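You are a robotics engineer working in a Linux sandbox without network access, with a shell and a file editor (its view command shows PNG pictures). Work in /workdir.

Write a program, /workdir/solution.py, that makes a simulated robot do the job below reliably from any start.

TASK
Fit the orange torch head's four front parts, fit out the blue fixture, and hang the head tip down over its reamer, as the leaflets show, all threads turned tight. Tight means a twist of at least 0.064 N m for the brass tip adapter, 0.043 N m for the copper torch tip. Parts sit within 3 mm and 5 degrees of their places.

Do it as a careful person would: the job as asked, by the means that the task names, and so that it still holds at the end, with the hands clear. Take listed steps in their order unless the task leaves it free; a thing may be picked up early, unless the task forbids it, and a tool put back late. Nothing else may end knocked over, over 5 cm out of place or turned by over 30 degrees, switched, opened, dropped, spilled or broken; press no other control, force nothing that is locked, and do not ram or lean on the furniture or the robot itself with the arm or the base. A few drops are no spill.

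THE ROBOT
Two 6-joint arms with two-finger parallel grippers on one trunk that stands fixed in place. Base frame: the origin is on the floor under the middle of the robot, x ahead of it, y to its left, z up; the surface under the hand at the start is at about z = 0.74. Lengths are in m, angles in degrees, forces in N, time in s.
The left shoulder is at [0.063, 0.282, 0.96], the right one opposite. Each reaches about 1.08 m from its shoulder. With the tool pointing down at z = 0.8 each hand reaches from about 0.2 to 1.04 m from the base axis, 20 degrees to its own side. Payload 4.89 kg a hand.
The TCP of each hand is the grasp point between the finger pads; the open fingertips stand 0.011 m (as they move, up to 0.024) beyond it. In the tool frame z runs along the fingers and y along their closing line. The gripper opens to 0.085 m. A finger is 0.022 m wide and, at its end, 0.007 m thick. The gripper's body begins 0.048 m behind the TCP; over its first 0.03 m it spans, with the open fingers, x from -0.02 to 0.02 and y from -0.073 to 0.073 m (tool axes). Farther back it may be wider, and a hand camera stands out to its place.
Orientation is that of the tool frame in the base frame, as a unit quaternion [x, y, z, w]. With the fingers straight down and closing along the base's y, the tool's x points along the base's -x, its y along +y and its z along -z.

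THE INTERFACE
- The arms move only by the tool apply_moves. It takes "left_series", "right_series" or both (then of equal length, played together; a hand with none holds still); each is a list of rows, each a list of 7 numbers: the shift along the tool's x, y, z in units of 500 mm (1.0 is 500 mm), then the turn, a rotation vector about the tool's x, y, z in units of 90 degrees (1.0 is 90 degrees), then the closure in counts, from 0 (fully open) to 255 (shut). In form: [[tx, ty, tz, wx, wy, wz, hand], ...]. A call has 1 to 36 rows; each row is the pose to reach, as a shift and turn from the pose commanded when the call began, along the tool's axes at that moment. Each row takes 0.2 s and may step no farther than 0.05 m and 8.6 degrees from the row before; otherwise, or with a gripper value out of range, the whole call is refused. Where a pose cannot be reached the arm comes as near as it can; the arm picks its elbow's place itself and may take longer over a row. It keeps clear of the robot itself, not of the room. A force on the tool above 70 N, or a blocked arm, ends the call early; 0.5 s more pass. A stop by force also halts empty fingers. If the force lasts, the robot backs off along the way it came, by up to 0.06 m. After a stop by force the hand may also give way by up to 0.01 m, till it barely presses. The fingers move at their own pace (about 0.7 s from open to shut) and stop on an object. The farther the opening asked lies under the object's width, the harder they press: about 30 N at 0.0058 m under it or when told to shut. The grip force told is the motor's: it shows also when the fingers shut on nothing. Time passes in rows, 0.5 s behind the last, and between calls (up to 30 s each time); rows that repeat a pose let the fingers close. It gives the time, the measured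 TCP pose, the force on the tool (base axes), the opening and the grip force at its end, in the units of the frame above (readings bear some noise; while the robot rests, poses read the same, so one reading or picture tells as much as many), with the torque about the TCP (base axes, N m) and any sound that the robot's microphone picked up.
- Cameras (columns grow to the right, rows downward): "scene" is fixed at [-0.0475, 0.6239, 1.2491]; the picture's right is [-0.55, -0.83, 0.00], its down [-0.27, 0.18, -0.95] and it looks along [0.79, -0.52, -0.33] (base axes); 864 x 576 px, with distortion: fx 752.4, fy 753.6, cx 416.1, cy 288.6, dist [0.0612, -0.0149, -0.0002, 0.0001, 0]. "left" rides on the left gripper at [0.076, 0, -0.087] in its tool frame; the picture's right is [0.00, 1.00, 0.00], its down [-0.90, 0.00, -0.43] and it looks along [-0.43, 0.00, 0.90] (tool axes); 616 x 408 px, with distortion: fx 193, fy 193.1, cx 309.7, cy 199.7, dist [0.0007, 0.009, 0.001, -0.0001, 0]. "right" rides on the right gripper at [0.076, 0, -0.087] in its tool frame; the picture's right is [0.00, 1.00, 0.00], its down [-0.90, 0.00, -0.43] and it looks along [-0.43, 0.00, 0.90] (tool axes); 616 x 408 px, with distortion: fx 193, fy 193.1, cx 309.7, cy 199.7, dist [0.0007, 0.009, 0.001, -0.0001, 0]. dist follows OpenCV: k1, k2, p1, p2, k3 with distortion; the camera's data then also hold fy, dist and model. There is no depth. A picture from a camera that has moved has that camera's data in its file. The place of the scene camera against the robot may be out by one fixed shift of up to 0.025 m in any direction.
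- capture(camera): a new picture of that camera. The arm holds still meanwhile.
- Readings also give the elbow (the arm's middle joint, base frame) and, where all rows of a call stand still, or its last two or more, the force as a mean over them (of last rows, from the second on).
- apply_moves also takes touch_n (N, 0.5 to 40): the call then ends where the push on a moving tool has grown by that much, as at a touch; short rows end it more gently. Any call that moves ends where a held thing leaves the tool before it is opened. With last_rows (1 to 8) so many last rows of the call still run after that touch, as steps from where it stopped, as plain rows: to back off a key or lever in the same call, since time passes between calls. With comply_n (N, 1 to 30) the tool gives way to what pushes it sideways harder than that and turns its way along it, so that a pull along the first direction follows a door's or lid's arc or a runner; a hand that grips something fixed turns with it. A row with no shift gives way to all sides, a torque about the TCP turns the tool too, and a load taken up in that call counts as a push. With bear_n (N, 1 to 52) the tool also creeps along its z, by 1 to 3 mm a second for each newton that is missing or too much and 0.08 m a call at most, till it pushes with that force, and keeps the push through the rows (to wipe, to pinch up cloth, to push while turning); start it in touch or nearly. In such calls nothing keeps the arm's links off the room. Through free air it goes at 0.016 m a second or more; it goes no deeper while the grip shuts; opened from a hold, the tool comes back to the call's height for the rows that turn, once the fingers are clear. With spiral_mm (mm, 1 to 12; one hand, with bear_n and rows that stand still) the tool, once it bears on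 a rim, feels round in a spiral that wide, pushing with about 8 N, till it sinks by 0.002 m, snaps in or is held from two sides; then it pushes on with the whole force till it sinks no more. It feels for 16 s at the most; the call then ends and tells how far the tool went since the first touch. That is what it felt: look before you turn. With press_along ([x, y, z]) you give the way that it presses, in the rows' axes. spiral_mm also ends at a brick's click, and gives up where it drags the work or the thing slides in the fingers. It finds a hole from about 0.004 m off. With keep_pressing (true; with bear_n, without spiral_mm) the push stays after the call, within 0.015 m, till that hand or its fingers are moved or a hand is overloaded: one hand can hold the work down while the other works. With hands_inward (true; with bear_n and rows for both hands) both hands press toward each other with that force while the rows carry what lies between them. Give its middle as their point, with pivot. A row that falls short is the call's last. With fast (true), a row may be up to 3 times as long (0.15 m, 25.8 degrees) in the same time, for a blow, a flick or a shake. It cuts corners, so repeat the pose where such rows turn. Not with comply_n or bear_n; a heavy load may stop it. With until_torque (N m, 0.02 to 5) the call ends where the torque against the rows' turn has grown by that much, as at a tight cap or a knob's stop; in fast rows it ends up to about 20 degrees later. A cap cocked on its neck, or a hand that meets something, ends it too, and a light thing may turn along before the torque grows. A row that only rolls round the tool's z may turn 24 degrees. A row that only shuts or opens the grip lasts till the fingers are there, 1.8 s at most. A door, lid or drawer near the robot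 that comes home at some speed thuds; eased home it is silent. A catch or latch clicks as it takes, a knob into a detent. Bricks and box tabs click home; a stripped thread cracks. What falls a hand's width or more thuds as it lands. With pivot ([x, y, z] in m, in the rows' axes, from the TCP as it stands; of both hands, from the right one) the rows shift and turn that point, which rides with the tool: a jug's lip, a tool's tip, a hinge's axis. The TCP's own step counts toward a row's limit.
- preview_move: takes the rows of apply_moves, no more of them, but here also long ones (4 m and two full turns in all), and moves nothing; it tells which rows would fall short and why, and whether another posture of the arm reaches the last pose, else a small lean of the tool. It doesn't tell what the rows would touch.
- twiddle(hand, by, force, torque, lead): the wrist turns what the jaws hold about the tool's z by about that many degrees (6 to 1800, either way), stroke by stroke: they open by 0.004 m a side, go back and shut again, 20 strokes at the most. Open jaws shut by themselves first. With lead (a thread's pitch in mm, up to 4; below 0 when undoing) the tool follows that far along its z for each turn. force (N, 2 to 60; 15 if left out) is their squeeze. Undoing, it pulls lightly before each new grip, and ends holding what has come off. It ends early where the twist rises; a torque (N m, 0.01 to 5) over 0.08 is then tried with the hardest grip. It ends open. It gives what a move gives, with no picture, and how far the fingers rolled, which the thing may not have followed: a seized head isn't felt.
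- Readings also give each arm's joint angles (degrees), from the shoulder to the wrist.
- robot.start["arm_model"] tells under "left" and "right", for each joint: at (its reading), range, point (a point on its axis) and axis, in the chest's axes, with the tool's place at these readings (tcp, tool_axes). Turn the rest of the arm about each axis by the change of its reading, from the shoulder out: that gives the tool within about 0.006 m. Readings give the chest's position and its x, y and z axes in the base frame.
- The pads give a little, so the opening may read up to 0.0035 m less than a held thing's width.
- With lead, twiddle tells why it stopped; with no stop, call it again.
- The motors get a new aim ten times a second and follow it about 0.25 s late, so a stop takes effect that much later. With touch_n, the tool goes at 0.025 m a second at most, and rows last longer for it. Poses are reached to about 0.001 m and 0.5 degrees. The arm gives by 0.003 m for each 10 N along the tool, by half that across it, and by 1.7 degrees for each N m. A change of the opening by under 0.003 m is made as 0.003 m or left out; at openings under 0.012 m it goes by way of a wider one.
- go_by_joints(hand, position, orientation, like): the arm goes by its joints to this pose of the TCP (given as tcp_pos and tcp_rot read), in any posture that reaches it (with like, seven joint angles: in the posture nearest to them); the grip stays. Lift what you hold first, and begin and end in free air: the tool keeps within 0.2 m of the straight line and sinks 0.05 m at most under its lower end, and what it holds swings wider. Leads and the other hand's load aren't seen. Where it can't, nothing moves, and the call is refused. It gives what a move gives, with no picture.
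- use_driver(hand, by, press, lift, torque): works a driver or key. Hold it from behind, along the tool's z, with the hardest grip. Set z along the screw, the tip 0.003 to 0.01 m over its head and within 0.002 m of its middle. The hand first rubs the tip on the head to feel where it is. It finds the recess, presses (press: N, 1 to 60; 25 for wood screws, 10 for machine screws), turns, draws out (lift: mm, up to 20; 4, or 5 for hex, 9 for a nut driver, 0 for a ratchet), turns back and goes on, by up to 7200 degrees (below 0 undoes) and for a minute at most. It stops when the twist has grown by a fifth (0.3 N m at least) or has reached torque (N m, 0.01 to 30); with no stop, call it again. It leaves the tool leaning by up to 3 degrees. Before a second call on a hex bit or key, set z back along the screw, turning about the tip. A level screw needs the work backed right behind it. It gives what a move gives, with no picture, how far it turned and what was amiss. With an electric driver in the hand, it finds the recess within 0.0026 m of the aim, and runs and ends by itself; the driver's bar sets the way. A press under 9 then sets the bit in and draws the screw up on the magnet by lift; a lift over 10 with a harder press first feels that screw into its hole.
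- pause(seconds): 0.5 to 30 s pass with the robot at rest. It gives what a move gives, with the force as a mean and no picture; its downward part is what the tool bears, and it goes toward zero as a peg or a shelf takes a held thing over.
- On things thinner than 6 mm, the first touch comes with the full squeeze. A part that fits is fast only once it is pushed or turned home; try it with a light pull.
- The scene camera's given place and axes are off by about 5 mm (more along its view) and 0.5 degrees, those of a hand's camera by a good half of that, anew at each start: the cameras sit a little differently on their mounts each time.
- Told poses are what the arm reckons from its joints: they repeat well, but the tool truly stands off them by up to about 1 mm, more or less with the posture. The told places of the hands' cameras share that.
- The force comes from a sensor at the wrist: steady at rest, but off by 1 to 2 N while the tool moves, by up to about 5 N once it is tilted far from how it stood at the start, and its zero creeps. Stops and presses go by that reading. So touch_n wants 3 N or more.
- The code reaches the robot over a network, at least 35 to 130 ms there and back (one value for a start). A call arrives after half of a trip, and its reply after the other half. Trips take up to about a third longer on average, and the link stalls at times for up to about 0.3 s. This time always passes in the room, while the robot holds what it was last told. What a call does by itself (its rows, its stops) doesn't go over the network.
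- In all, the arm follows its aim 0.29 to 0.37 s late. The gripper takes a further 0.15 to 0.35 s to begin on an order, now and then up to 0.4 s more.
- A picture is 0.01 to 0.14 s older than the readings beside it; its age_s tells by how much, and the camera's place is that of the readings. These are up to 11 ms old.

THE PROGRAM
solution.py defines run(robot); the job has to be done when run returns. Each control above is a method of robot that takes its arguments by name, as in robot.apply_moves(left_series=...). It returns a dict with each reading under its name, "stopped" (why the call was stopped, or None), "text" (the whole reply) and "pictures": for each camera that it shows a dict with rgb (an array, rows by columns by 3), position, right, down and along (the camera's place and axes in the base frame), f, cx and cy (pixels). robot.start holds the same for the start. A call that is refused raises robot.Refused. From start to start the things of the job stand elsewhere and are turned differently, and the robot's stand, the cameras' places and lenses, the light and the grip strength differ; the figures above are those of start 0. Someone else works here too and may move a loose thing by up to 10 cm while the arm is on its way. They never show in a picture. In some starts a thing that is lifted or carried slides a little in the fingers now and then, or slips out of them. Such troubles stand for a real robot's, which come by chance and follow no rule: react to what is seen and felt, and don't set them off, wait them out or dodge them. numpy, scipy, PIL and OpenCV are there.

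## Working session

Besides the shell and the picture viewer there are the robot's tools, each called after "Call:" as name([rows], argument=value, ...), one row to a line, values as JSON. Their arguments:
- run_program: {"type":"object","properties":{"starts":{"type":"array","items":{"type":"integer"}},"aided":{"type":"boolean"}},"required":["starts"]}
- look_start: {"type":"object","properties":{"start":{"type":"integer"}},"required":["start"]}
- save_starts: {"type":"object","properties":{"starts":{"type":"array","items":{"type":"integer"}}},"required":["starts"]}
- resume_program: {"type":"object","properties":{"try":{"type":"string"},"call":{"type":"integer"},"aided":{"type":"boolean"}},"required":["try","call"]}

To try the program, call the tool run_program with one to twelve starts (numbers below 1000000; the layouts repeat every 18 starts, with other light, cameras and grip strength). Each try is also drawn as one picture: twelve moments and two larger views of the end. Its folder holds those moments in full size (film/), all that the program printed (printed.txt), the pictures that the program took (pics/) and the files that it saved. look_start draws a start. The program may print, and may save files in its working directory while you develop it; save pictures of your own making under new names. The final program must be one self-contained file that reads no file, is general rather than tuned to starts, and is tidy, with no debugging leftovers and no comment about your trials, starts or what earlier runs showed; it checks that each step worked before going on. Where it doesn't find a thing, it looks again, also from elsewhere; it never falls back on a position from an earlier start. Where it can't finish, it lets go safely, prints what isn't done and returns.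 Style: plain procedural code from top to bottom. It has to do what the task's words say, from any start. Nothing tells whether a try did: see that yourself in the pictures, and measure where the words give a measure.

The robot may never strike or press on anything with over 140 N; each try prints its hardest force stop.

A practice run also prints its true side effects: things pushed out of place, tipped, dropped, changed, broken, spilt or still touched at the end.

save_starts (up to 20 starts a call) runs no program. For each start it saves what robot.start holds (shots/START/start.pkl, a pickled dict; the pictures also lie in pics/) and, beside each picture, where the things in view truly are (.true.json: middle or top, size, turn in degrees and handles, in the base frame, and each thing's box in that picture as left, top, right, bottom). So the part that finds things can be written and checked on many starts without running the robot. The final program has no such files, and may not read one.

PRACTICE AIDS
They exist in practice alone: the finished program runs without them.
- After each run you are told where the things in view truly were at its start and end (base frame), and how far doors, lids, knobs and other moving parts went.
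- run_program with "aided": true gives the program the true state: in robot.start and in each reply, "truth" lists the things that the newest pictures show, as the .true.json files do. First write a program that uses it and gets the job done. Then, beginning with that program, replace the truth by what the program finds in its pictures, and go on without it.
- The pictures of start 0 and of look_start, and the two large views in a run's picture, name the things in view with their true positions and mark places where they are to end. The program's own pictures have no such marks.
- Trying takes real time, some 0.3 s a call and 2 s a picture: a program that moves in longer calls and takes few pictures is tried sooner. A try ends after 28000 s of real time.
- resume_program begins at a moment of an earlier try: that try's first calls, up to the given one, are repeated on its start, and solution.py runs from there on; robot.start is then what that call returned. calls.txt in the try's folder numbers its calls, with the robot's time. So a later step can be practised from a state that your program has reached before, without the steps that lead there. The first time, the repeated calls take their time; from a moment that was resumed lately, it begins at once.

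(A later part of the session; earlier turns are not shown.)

View /workdir/v/a.png

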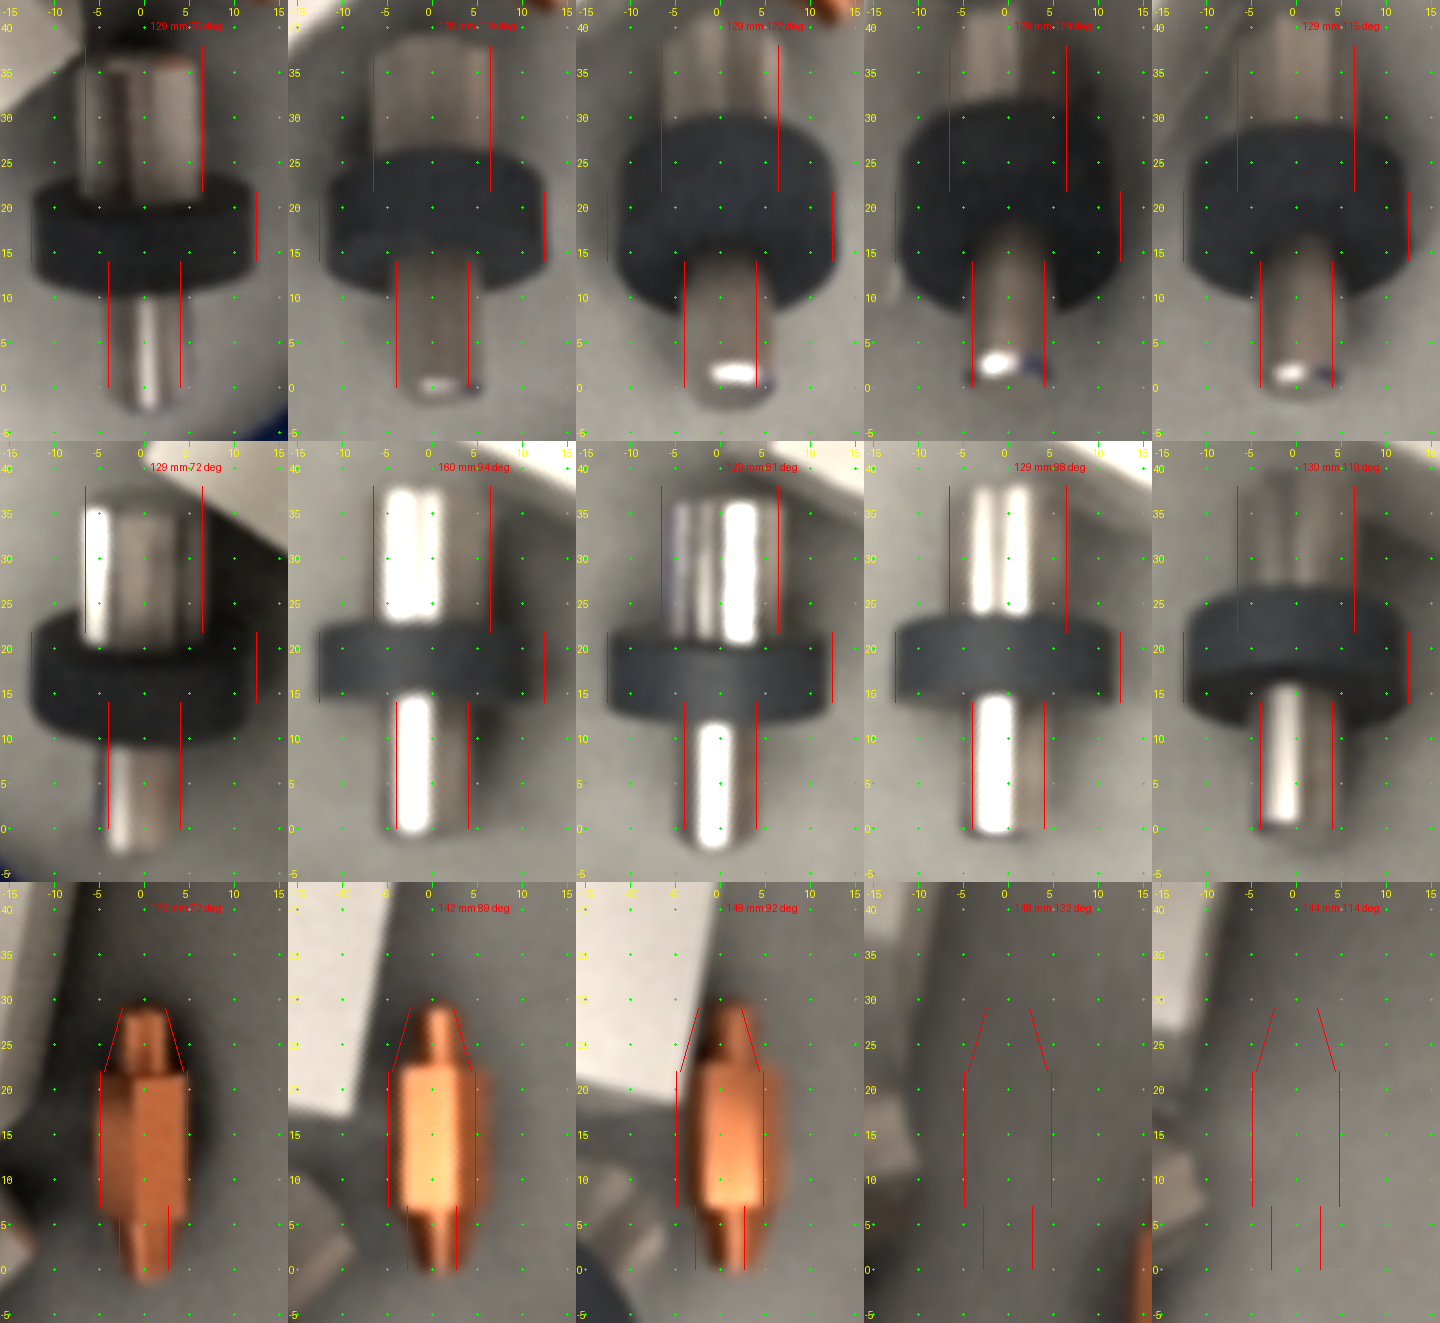

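```bash
cd /workdir && wc -l src/*.py dev/*.py && cat src/a_base.py src/b_shapes.py
```

```text
  180 src/a_base.py
  206 src/b_shapes.py
  182 src/c_see.py
  192 src/d_move.py
  194 src/e_find.py
   35 src/f_survey.py
   63 dev/fitfix.py
    3 dev/load.py
   11 dev/mont.py
   17 dev/p1.py
   55 dev/p2.py
   28 dev/p3.py
   26 dev/p4.py
   11 dev/p5.py
   23 dev/p6.py
   28 dev/p7.py
   35 dev/plib.py
   31 dev/tlib.py
   68 dev/vlib.py
   96 dev/x1.py
   16 dev/x2.py
 1500 total
import functools

import cv2
import numpy as np
from scipy import ndimage
from scipy.spatial.transform import Rotation

HANDS = ("left", "right")
MM = 0.001
EX, EY, UP = np.eye(3)
FINGERS_DOWN = np.diag([-1.0, 1.0, -1.0])
WIDEST = 0.085
TABLE = 0.74

latest = {}
arms = {}
world = {}


class Trouble(Exception):
    """A step did not work out."""


# ---------------------------------------------------------------- poses

def unit(v):
    return v / np.maximum(np.linalg.norm(v, axis=-1, keepdims=True), 1e-12)


def turn(axis, degrees):
    return Rotation.from_rotvec(np.asarray(axis, float) * np.radians(degrees)).as_matrix()


def pose(place=(0, 0, 0), axes=np.eye(3)):
    matrix = np.eye(4)
    matrix[:3, :3] = axes
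    matrix[:3, 3] = place
    return matrix


def inverse(frame):
    return pose(-frame[:3, :3].T @ frame[:3, 3], frame[:3, :3].T)


def into_base(frame, points):
    return np.asarray(points, float) @ frame[:3, :3].T + frame[:3, 3]


def into_frame(frame, points):
    return (np.asarray(points, float) - frame[:3, 3]) @ frame[:3, :3]


def shifted(frame, shift):
    return pose(frame[:3, 3] + shift, frame[:3, :3])


def nudged(frame, change):
    """The frame shifted and turned along its own axes."""
    return frame @ pose(change[:3], Rotation.from_rotvec(change[3:]).as_matrix())


def difference(start, end):
    """Shift and rotation vector from one frame to another, in the first one's axes."""
    step = inverse(start) @ end
    return np.r_[step[:3, 3], Rotation.from_matrix(step[:3, :3]).as_rotvec()]


def angle_between(a, b):
    return np.degrees(np.arccos(np.clip(unit(a) @ unit(b), -1, 1)))


def angle_about(axis, a, b):
    """Signed angle in degrees from a to b, both square to the axis."""
    return np.degrees(np.arctan2(np.sum(np.cross(a, b) * axis, -1), np.sum(a * b, -1)))


def wrapped(degrees, period=360.0):
    return (degrees + period / 2) % period - period / 2


def tool_axes(yaw, pitch=0.0):
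    """Fingers down, turned by yaw and leaning by pitch away from the camera's side."""
    return turn(UP, yaw) @ turn(EY, -pitch) @ FINGERS_DOWN


def straight(start, end, step=0.04, degrees=7.5):
    """Poses along the straight way from start to end, without the start."""
    change = difference(start, end)
    count = int(max(1, np.ceil(np.linalg.norm(change[:3]) / step),
                    np.ceil(np.degrees(np.linalg.norm(change[3:])) / degrees)))
    return [nudged(start, change * k / count) for k in range(1, count + 1)]


# ---------------------------------------------------------------- the arms

def learn_arms(start):
    """Take the arms' joints and the cameras' mounts from the start's readings."""
    chest = pose(start["chest position"], np.array(start["chest axes"]).T)
    real = [0, 1, 3, 4, 5, 6]
    for hand in HANDS:
        model = start["arm_model"][hand]
        points = into_base(chest, np.array(model["point"])[real])
        axes = unit(np.array(model["axis"])[real] @ chest[:3, :3].T)
        tool = chest @ pose(model["tcp"], Rotation.from_matrix(np.array(model["tool_axes"]).T).as_matrix())
        arms[hand] = {
            "at": np.array(model["at"])[real], "range": np.array(model["range"])[real],
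            "points": points, "axes": axes, "tool": tool,
            "tool_length": (tool[:3, 3] - points[4]) @ tool[:3, 2],
            "mount": inverse(tool_pose(hand)) @ told_camera(start["pictures"][hand]),
            "correction": np.eye(4), "closure": 0, "load": None,
        }


def told_camera(picture):
    axes = np.array([picture["right"], picture["down"], picture["along"]], float).T
    return pose(picture["position"], Rotation.from_matrix(axes).as_matrix())


def tool_pose(hand):
    return pose(latest[hand + "_tcp_pos"], Rotation.from_quat(latest[hand + "_tcp_rot"]).as_matrix())


def other(hand):
    return HANDS[1 - HANDS.index(hand)]


def link_frames(hand, joints):
    """How each link has moved from where the arm model has it."""
    arm = arms[hand]
    turns = Rotation.from_rotvec(arm["axes"] * np.radians(joints - arm["at"])[:, None]).as_matrix()
    frames, total = [], np.eye(4)
    for point, axes in zip(arm["points"], turns):
        total = total @ pose(point - axes @ point, axes)
        frames.append(total)
    return frames


def pose_at(hand, joints):
    return link_frames(hand, joints)[-1] @ arms[hand]["tool"]


def joints_for(hand, tool):
    """Joint angles for a tool pose in the arm's starting posture, or None if it is out of reach."""
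    arm = arms[hand]
    points, axes, home = arm["points"], arm["axes"], arm["tool"]
    across = axes[1]
    wrist_home = home[:3, 3] - arm["tool_length"] * home[:3, 2]
    wrist = tool[:3, 3] - arm["tool_length"] * tool[:3, 2]
    offset = across @ (wrist_home - points[0])
    flat = (wrist - points[0]) * [1, 1, 0]
    if np.linalg.norm(flat) < abs(offset) + 0.08:
        return None
    ahead = unit((wrist_home - points[0] - offset * across) * [1, 1, 0])
    first = angle_about(axes[0], offset * across + np.sqrt(flat @ flat - offset ** 2) * ahead, flat)
    back = turn(axes[0], -first)
    wrist = points[0] + back @ (wrist - points[0])
    x, z = back @ tool[:3, 0], back @ tool[:3, 2]
    if abs(across @ z) > np.cos(np.radians(14)):
        return None
    fifth_axis = unit(np.cross(across, z)) * np.sign(np.cross(across, home[:3, 2]) @ axes[4])
    bend = angle_about(across, axes[4], fifth_axis)
    bent = turn(across, bend)
    fifth = angle_about(fifth_axis, bent @ home[:3, 2], z)
    sixth = angle_about(z * np.sign(axes[5] @ home[:3, 2]), turn(fifth_axis, fifth) @ bent @ home[:3, 0], x)
    in_plane = np.eye(3) - np.outer(across, across)
    upper, fore = in_plane @ (points[2] - points[1]), in_plane @ (points[3] - points[2])
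    span = in_plane @ (wrist - bent @ (wrist_home - points[3]) - points[1])
    a, b, c = np.linalg.norm([upper, fore, span], axis=1)
    if not 0.17 < c < a + b - 0.012:
        return None
    elbow_home = angle_about(across, upper, fore)
    elbow = np.sign(elbow_home) * np.degrees(np.arccos((c * c - a * a - b * b) / (2 * a * b))) - elbow_home
    second = angle_about(across, upper + turn(across, elbow) @ fore, span)
    joints = arm["at"] + [first, second, elbow * np.sign(axes[2] @ across),
                          (bend - second - elbow) * np.sign(axes[3] @ across), fifth, sixth]
    middle = arm["range"].mean(1)
    joints = middle + wrapped(joints - middle)
    if np.any(joints < arm["range"][:, 0] + 3) or np.any(joints > arm["range"][:, 1] - 3):
        return None
    return joints


# ---------------------------------------------------------------- the fixture (mm, from the head holder's foot on the table)

PLATE = (-85, 85, -335, 50, 16)
BLOCK = (-20, 75, -227, -77, 66)
SPINDLE = (25, -120, 86.5)
STUD = (25, -197, 81.5)
RING = (47, -285, 38)
FRAME = (-43, -287, 26)
PEGS = [(-60, -90, 39), (-60, -147, 39), (-60, -204, 39)]
HOLDER = (0, 0, 27.7)
TRAY = (39, 71, 115, 215, 18)


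def circle(middle, radius, count=24):
    """Points of a level circle and its tangents, anticlockwise; a negative radius runs clockwise."""
    angles = np.arange(count) * 2 * np.pi / count
    spokes = np.c_[np.cos(angles), np.sin(angles), np.zeros(count)]
    return np.c_[(middle + abs(radius) * spokes) * MM, np.sign(radius) * np.cross(UP, spokes)]


def segment(start, end, count):
    start, end = np.array([start, end], float)
    share = (np.arange(count)[:, None] + 1) / (count + 1)
    return np.c_[(start + (end - start) * share) * MM, np.tile(unit(end - start), (count, 1))]


def polygon(corners, count=6):
    return np.vstack([segment(a, b, count) for a, b in zip(corners, np.roll(corners, -1, 0))])


def oblong(middle, half_x, half_y):
    return middle + np.array([[1, 1, 0], [-1, 1, 0], [-1, -1, 0], [1, -1, 0]]) * [half_x, half_y, 0]


def hexagon(middle, across_flats):
    return circle(middle, across_flats / np.sqrt(3), 6)[:, :3] / MM


# All these edges have bare metal or table on their left and blue paint or shade on their right.
FIXTURE_EDGES = np.vstack([
    circle(HOLDER, 34.1), polygon(hexagon(HOLDER, 46.7)[::-1], 3), circle(SPINDLE, -6, 12), circle(SPINDLE, 18.1),
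    circle(STUD, 4.9, 8), circle(RING, 23.1), circle(RING, -19.6), *[circle(peg, 8.15, 12) for peg in PEGS],
    polygon(oblong(FRAME, 23.6, 28.65)), polygon(oblong(FRAME, 20.7, 25.7)[::-1]),
    polygon(oblong((-47, 0, 16.7), 5.25, 31.2), 4), polygon(oblong((0, -142.5, 14.6), 84.5, 192.1)[::-1], 16)])


# ---------------------------------------------------------------- the parts

# Each part is a stack of sections along its own z, in mm: from, to, radius there and there,
# colour, and number of flats (with flats, the radius is that of the circle which touches them).
SECTIONS = {
    "head": [(0, 12, 22.8, 22.8, "plain", 6), (12, 34, 27, 27, "plain", 0), (34, 50, 28, 28, "plain", 0),
             (50, 107, 26, 26, "copper", 0), (107, 118, 26, 17.6, "copper", 0), (118, 155, 12, 12, "dark", 0),
             (155, 160, 12.6, 12.6, "brass", 0), (160, 165, 12.1, 12.1, "dark", 0), (165, 171, 19, 19, "plain", 0),
             (171, 186, 10, 10, "brass", 0), (186, 194, 2.7, 2.7, "brass", 0)],
    "adapter": [(0, 32, 6, 6, "brass", 6)],
    "diffuser": [(0, 22, 10, 10, "plain", 0)],
    "tip": [(0, 7, 2.7, 2.7, "copper", 0), (7, 22, 4.8, 4.8, "copper", 6), (22, 29, 4.4, 2.4, "copper", 0)],
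    "nozzle": [(0, 11, 13, 13, "plain", 0), (11, 46, 13.4, 13.4, "copper", 0), (46, 72, 13.4, 11.5, "copper", 0)],
    "reamer": [(0, 14, 4, 4, "plain", 0), (14, 21.7, 12.5, 12.5, "dark", 0), (21.7, 38, 6.5, 6.5, "plain", 0)],
    "rest": [(0, 21.5, 26, 26, "plain", 0), (21.5, 80, 25, 25, "open", 0), (80, 120, 25.9, 25.9, "plain", 0)],
    "spray cup": [(0, 14, 10.9, 10.9, "brass", 0), (14, 26, 10.9, 17, "brass", 0)],
    "flask": [(0, 70, 19, 19, "plain", 0), (70, 78, 19, 10.4, "plain", 0), (78, 93, 10.8, 10.8, "red", 0)],
    "spatter cup": [(0, 34, 20, 20, "brass", 4)],
    "reserve": [(0, 46, 13.4, 13.4, "plain", 0), (46, 72, 13.4, 11.5, "plain", 0)],
}
# The mouths of the bores: height and radius.
MOUTHS = {"adapter": [(0, 3), (32, 3)], "diffuser": [(0, 7.25), (22, 7.25)], "nozzle": [(0, 10.5), (72, 8.25)],
          "rest": [(0, 20), (120, 16.3)], "spray cup": [(0, 5.5), (26, 13.9)], "spatter cup": [(34, 17.5)],
          "reserve": [(0, 10.5), (72, 8.25)]}
CUP_STRETCH = 5
# Heights on each part's axis at which it is easiest to tell from the table.
MARKS = {"head": (80, 137, 58, 102), "adapter": (16, 4, 28), "diffuser": (11, 2, 20), "tip": (15, 8, 23), "nozzle": (40, 14, 68),
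         "reamer": (18,), "rest": (100, 10, 55), "spray cup": (13, 3, 23), "flask": (86, 8, 40), "spatter cup": (17,),
         "reserve": (36, 5, 20, 52, 67)}
LYING_TILTS = {"head": [92], "reamer": [90, 110, 63], "spray cup": [77]}
HUES = {"red": 2, "copper": 36, "brass": 74}
COLOURS = ["plain", "dark", *HUES]


def length_of(kind):
    return SECTIONS[kind][-1][1] * MM


def middle_of(kind, frame):
    return into_base(frame, UP * length_of(kind) / 2)


def corners_of(z, radius, flats):
    middle = np.array([0, 0, z])
    return hexagon(middle, 2 * radius) if flats == 6 else oblong(middle, radius, radius + CUP_STRETCH)


def rim(z, radius, flats):
    if flats:
        return polygon(corners_of(z, radius, flats), 2 + int(radius / 4))
    return circle(np.array([0, 0, z]), radius, int(10 + 1.3 * radius))


@functools.cache
def rims_of(kind):
    """The edges of a part that do not depend on where it is seen from; the last column marks a bore's mouth."""
    sections, found = SECTIONS[kind], []
    for below, (z0, z1, r0, r1, colour, flats), above in zip([None] + sections, sections, sections[1:] + [None]):
        if colour != "open":
            if below is None or abs(below[3] - r0) > 0.6:
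                found.append(rim(z0, r0, flats))
            if above is None or abs(above[2] - r1) > 0.6 or above[4] != colour:
                found.append(rim(z1, r1, flats))
    mouths = [rim(z, radius, 4 * (kind == "spatter cup")) for z, radius in MOUTHS.get(kind, [])]
    return np.vstack([np.c_[edges, np.full(len(edges), k >= len(found))] for k, edges in enumerate(found + mouths)])


def inside(kind, points, margin=0.3):
    """Which points, given in the part's frame, lie within its outer shape."""
    x, y, z = np.moveaxis(np.asarray(points) / MM, -1, 0)
    spread = {0: np.hypot(x, y)}
    within = np.zeros(x.shape, bool)
    for z0, z1, r0, r1, _, flats in SECTIONS[kind]:
        if flats not in spread:
            spread[flats] = (np.maximum(abs(y), 0.866 * abs(x) + 0.5 * abs(y)) if flats == 6
                             else np.maximum(abs(x), abs(y) - CUP_STRETCH))
        within |= (z > z0 + 0.05) & (z < z1 - 0.05) & (spread[flats] < r0 + (r1 - r0) * (z - z0) / (z1 - z0) - margin)
    return within


def unshaded(kind, points, eye):
    """Which points of a part its own body does not hide."""
    steps = np.array([1, 2, 4, 6, 9, 13, 18, 24, 32, 42, 55, 70, 90]) * MM
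    return ~inside(kind, points[:, None] + unit(eye - points)[:, None] * steps[:, None]).any(1)


def outline(kind, eye):
    """The edges of a part that show from the eye, all in the part's frame."""
    sides = []
    ex, ey, ez = eye / MM
    for z0, z1, r0, r1, colour, flats in SECTIONS[kind]:
        count = int(1.8 * np.sqrt(z1 - z0)) - 2
        cosine = (r0 + (r1 - r0) / (z1 - z0) * (ez - z0)) / max(np.hypot(ex, ey), 1e-6)
        if flats:
            corners = corners_of(z0, r0, flats)
            facing = np.sum(np.cross(np.roll(corners, -1, 0) - corners, UP) * (eye / MM - corners), 1) > 0
            sides += [segment(corner, corner + UP * (z1 - z0), count) for corner in corners[facing != np.roll(facing, 1)]]
        elif colour != "open" and abs(cosine) < 0.97:
            for angle in np.arctan2(ey, ex) + np.array([-1, 1]) * np.arccos(cosine):
                spoke = np.array([np.cos(angle), np.sin(angle), 0])
                sides.append(segment(r0 * spoke + z0 * UP, r1 * spoke + z1 * UP, count))
    edges = np.vstack([rims_of(kind)] + [np.c_[side, np.zeros(len(side))] for side in sides])
    return edges[unshaded(kind, edges[:, :3], eye)]


def colour_number(colour):
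    return COLOURS.index(colour) if colour in COLOURS else 0


@functools.cache
def skin_of(kind):
    """Points spread over a part's sides, and the colour at each."""
    points, colours = [], []
    for z0, z1, r0, r1, colour, flats in SECTIONS[kind]:
        rings = int(np.ceil((z1 - z0) / (4 + max(r0, r1) / 4)))
        for share in (np.arange(rings) + 0.5) / rings:
            z, radius = z0 + share * (z1 - z0), r0 + share * (r1 - r0)
            ring = polygon(corners_of(z, radius, flats), 7 - flats) if flats else circle(z * UP, radius, 10)
            points.append(ring[:, :3])
            colours += [colour_number(colour)] * len(ring)
    return np.vstack(points), np.array(colours)


def hull_of(kind):
    """Balls of no size all over the part, for keeping it clear of other things."""
    points = np.vstack([skin_of(kind)[0], rims_of(kind)[::2, :3]])
    return np.c_[points, np.zeros(len(points))]


def solids_of(kind, frame):
    solids = []
    for z0, z1, r0, r1, _, flats in SECTIONS[kind]:
        across = [r0, r0 + CUP_STRETCH] if flats == 4 else [max(r0, r1) * (1.155 if flats else 1)]
        solids.append((frame @ pose(UP * (z0 + z1) / 2 * MM), np.array(across + [(z1 - z0) / 2]) * MM))
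    return solids


def box_solid(frame, x0, x1, y0, y1, top):
    return frame @ pose(np.array([x0 + x1, y0 + y1, top]) * MM / 2), np.array([x1 - x0, y1 - y0, top]) * MM / 2


def fixture_solids(frame):
    posts = [(HOLDER, 34), (SPINDLE, 19), (STUD, 5), (RING, 23)] + [(peg, 10) for peg in PEGS]
    return [box_solid(frame, *PLATE), box_solid(frame, *BLOCK), box_solid(frame, *TRAY),
            box_solid(frame, FRAME[0] - 24, FRAME[0] + 24, FRAME[1] - 29, FRAME[1] + 29, FRAME[2]),
            *[(frame @ pose(np.array([x, y, top / 2]) * MM), np.array([radius, top / 2]) * MM)
              for (x, y, top), radius in posts]]


# ---------------------------------------------------------------- the leaflets' stands (from the middle of the foot edge)

LEANING = pose((0, 0, 0), turn(EY, -62)) @ pose((0.15, 0, 0))
LEAFLET_EDGES = polygon(into_base(LEANING, oblong((0, 0, 0), 0.15, 0.21)) / MM, 12)


def leaflet_solids(frame):
    return [(frame @ LEANING @ pose((0, 0, -0.003)), np.array([0.153, 0.214, 0.006])),
            (frame @ pose((0.15, 0, 0.1), turn(EY, -22)), np.array([0.008, 0.214, 0.11]))]
```

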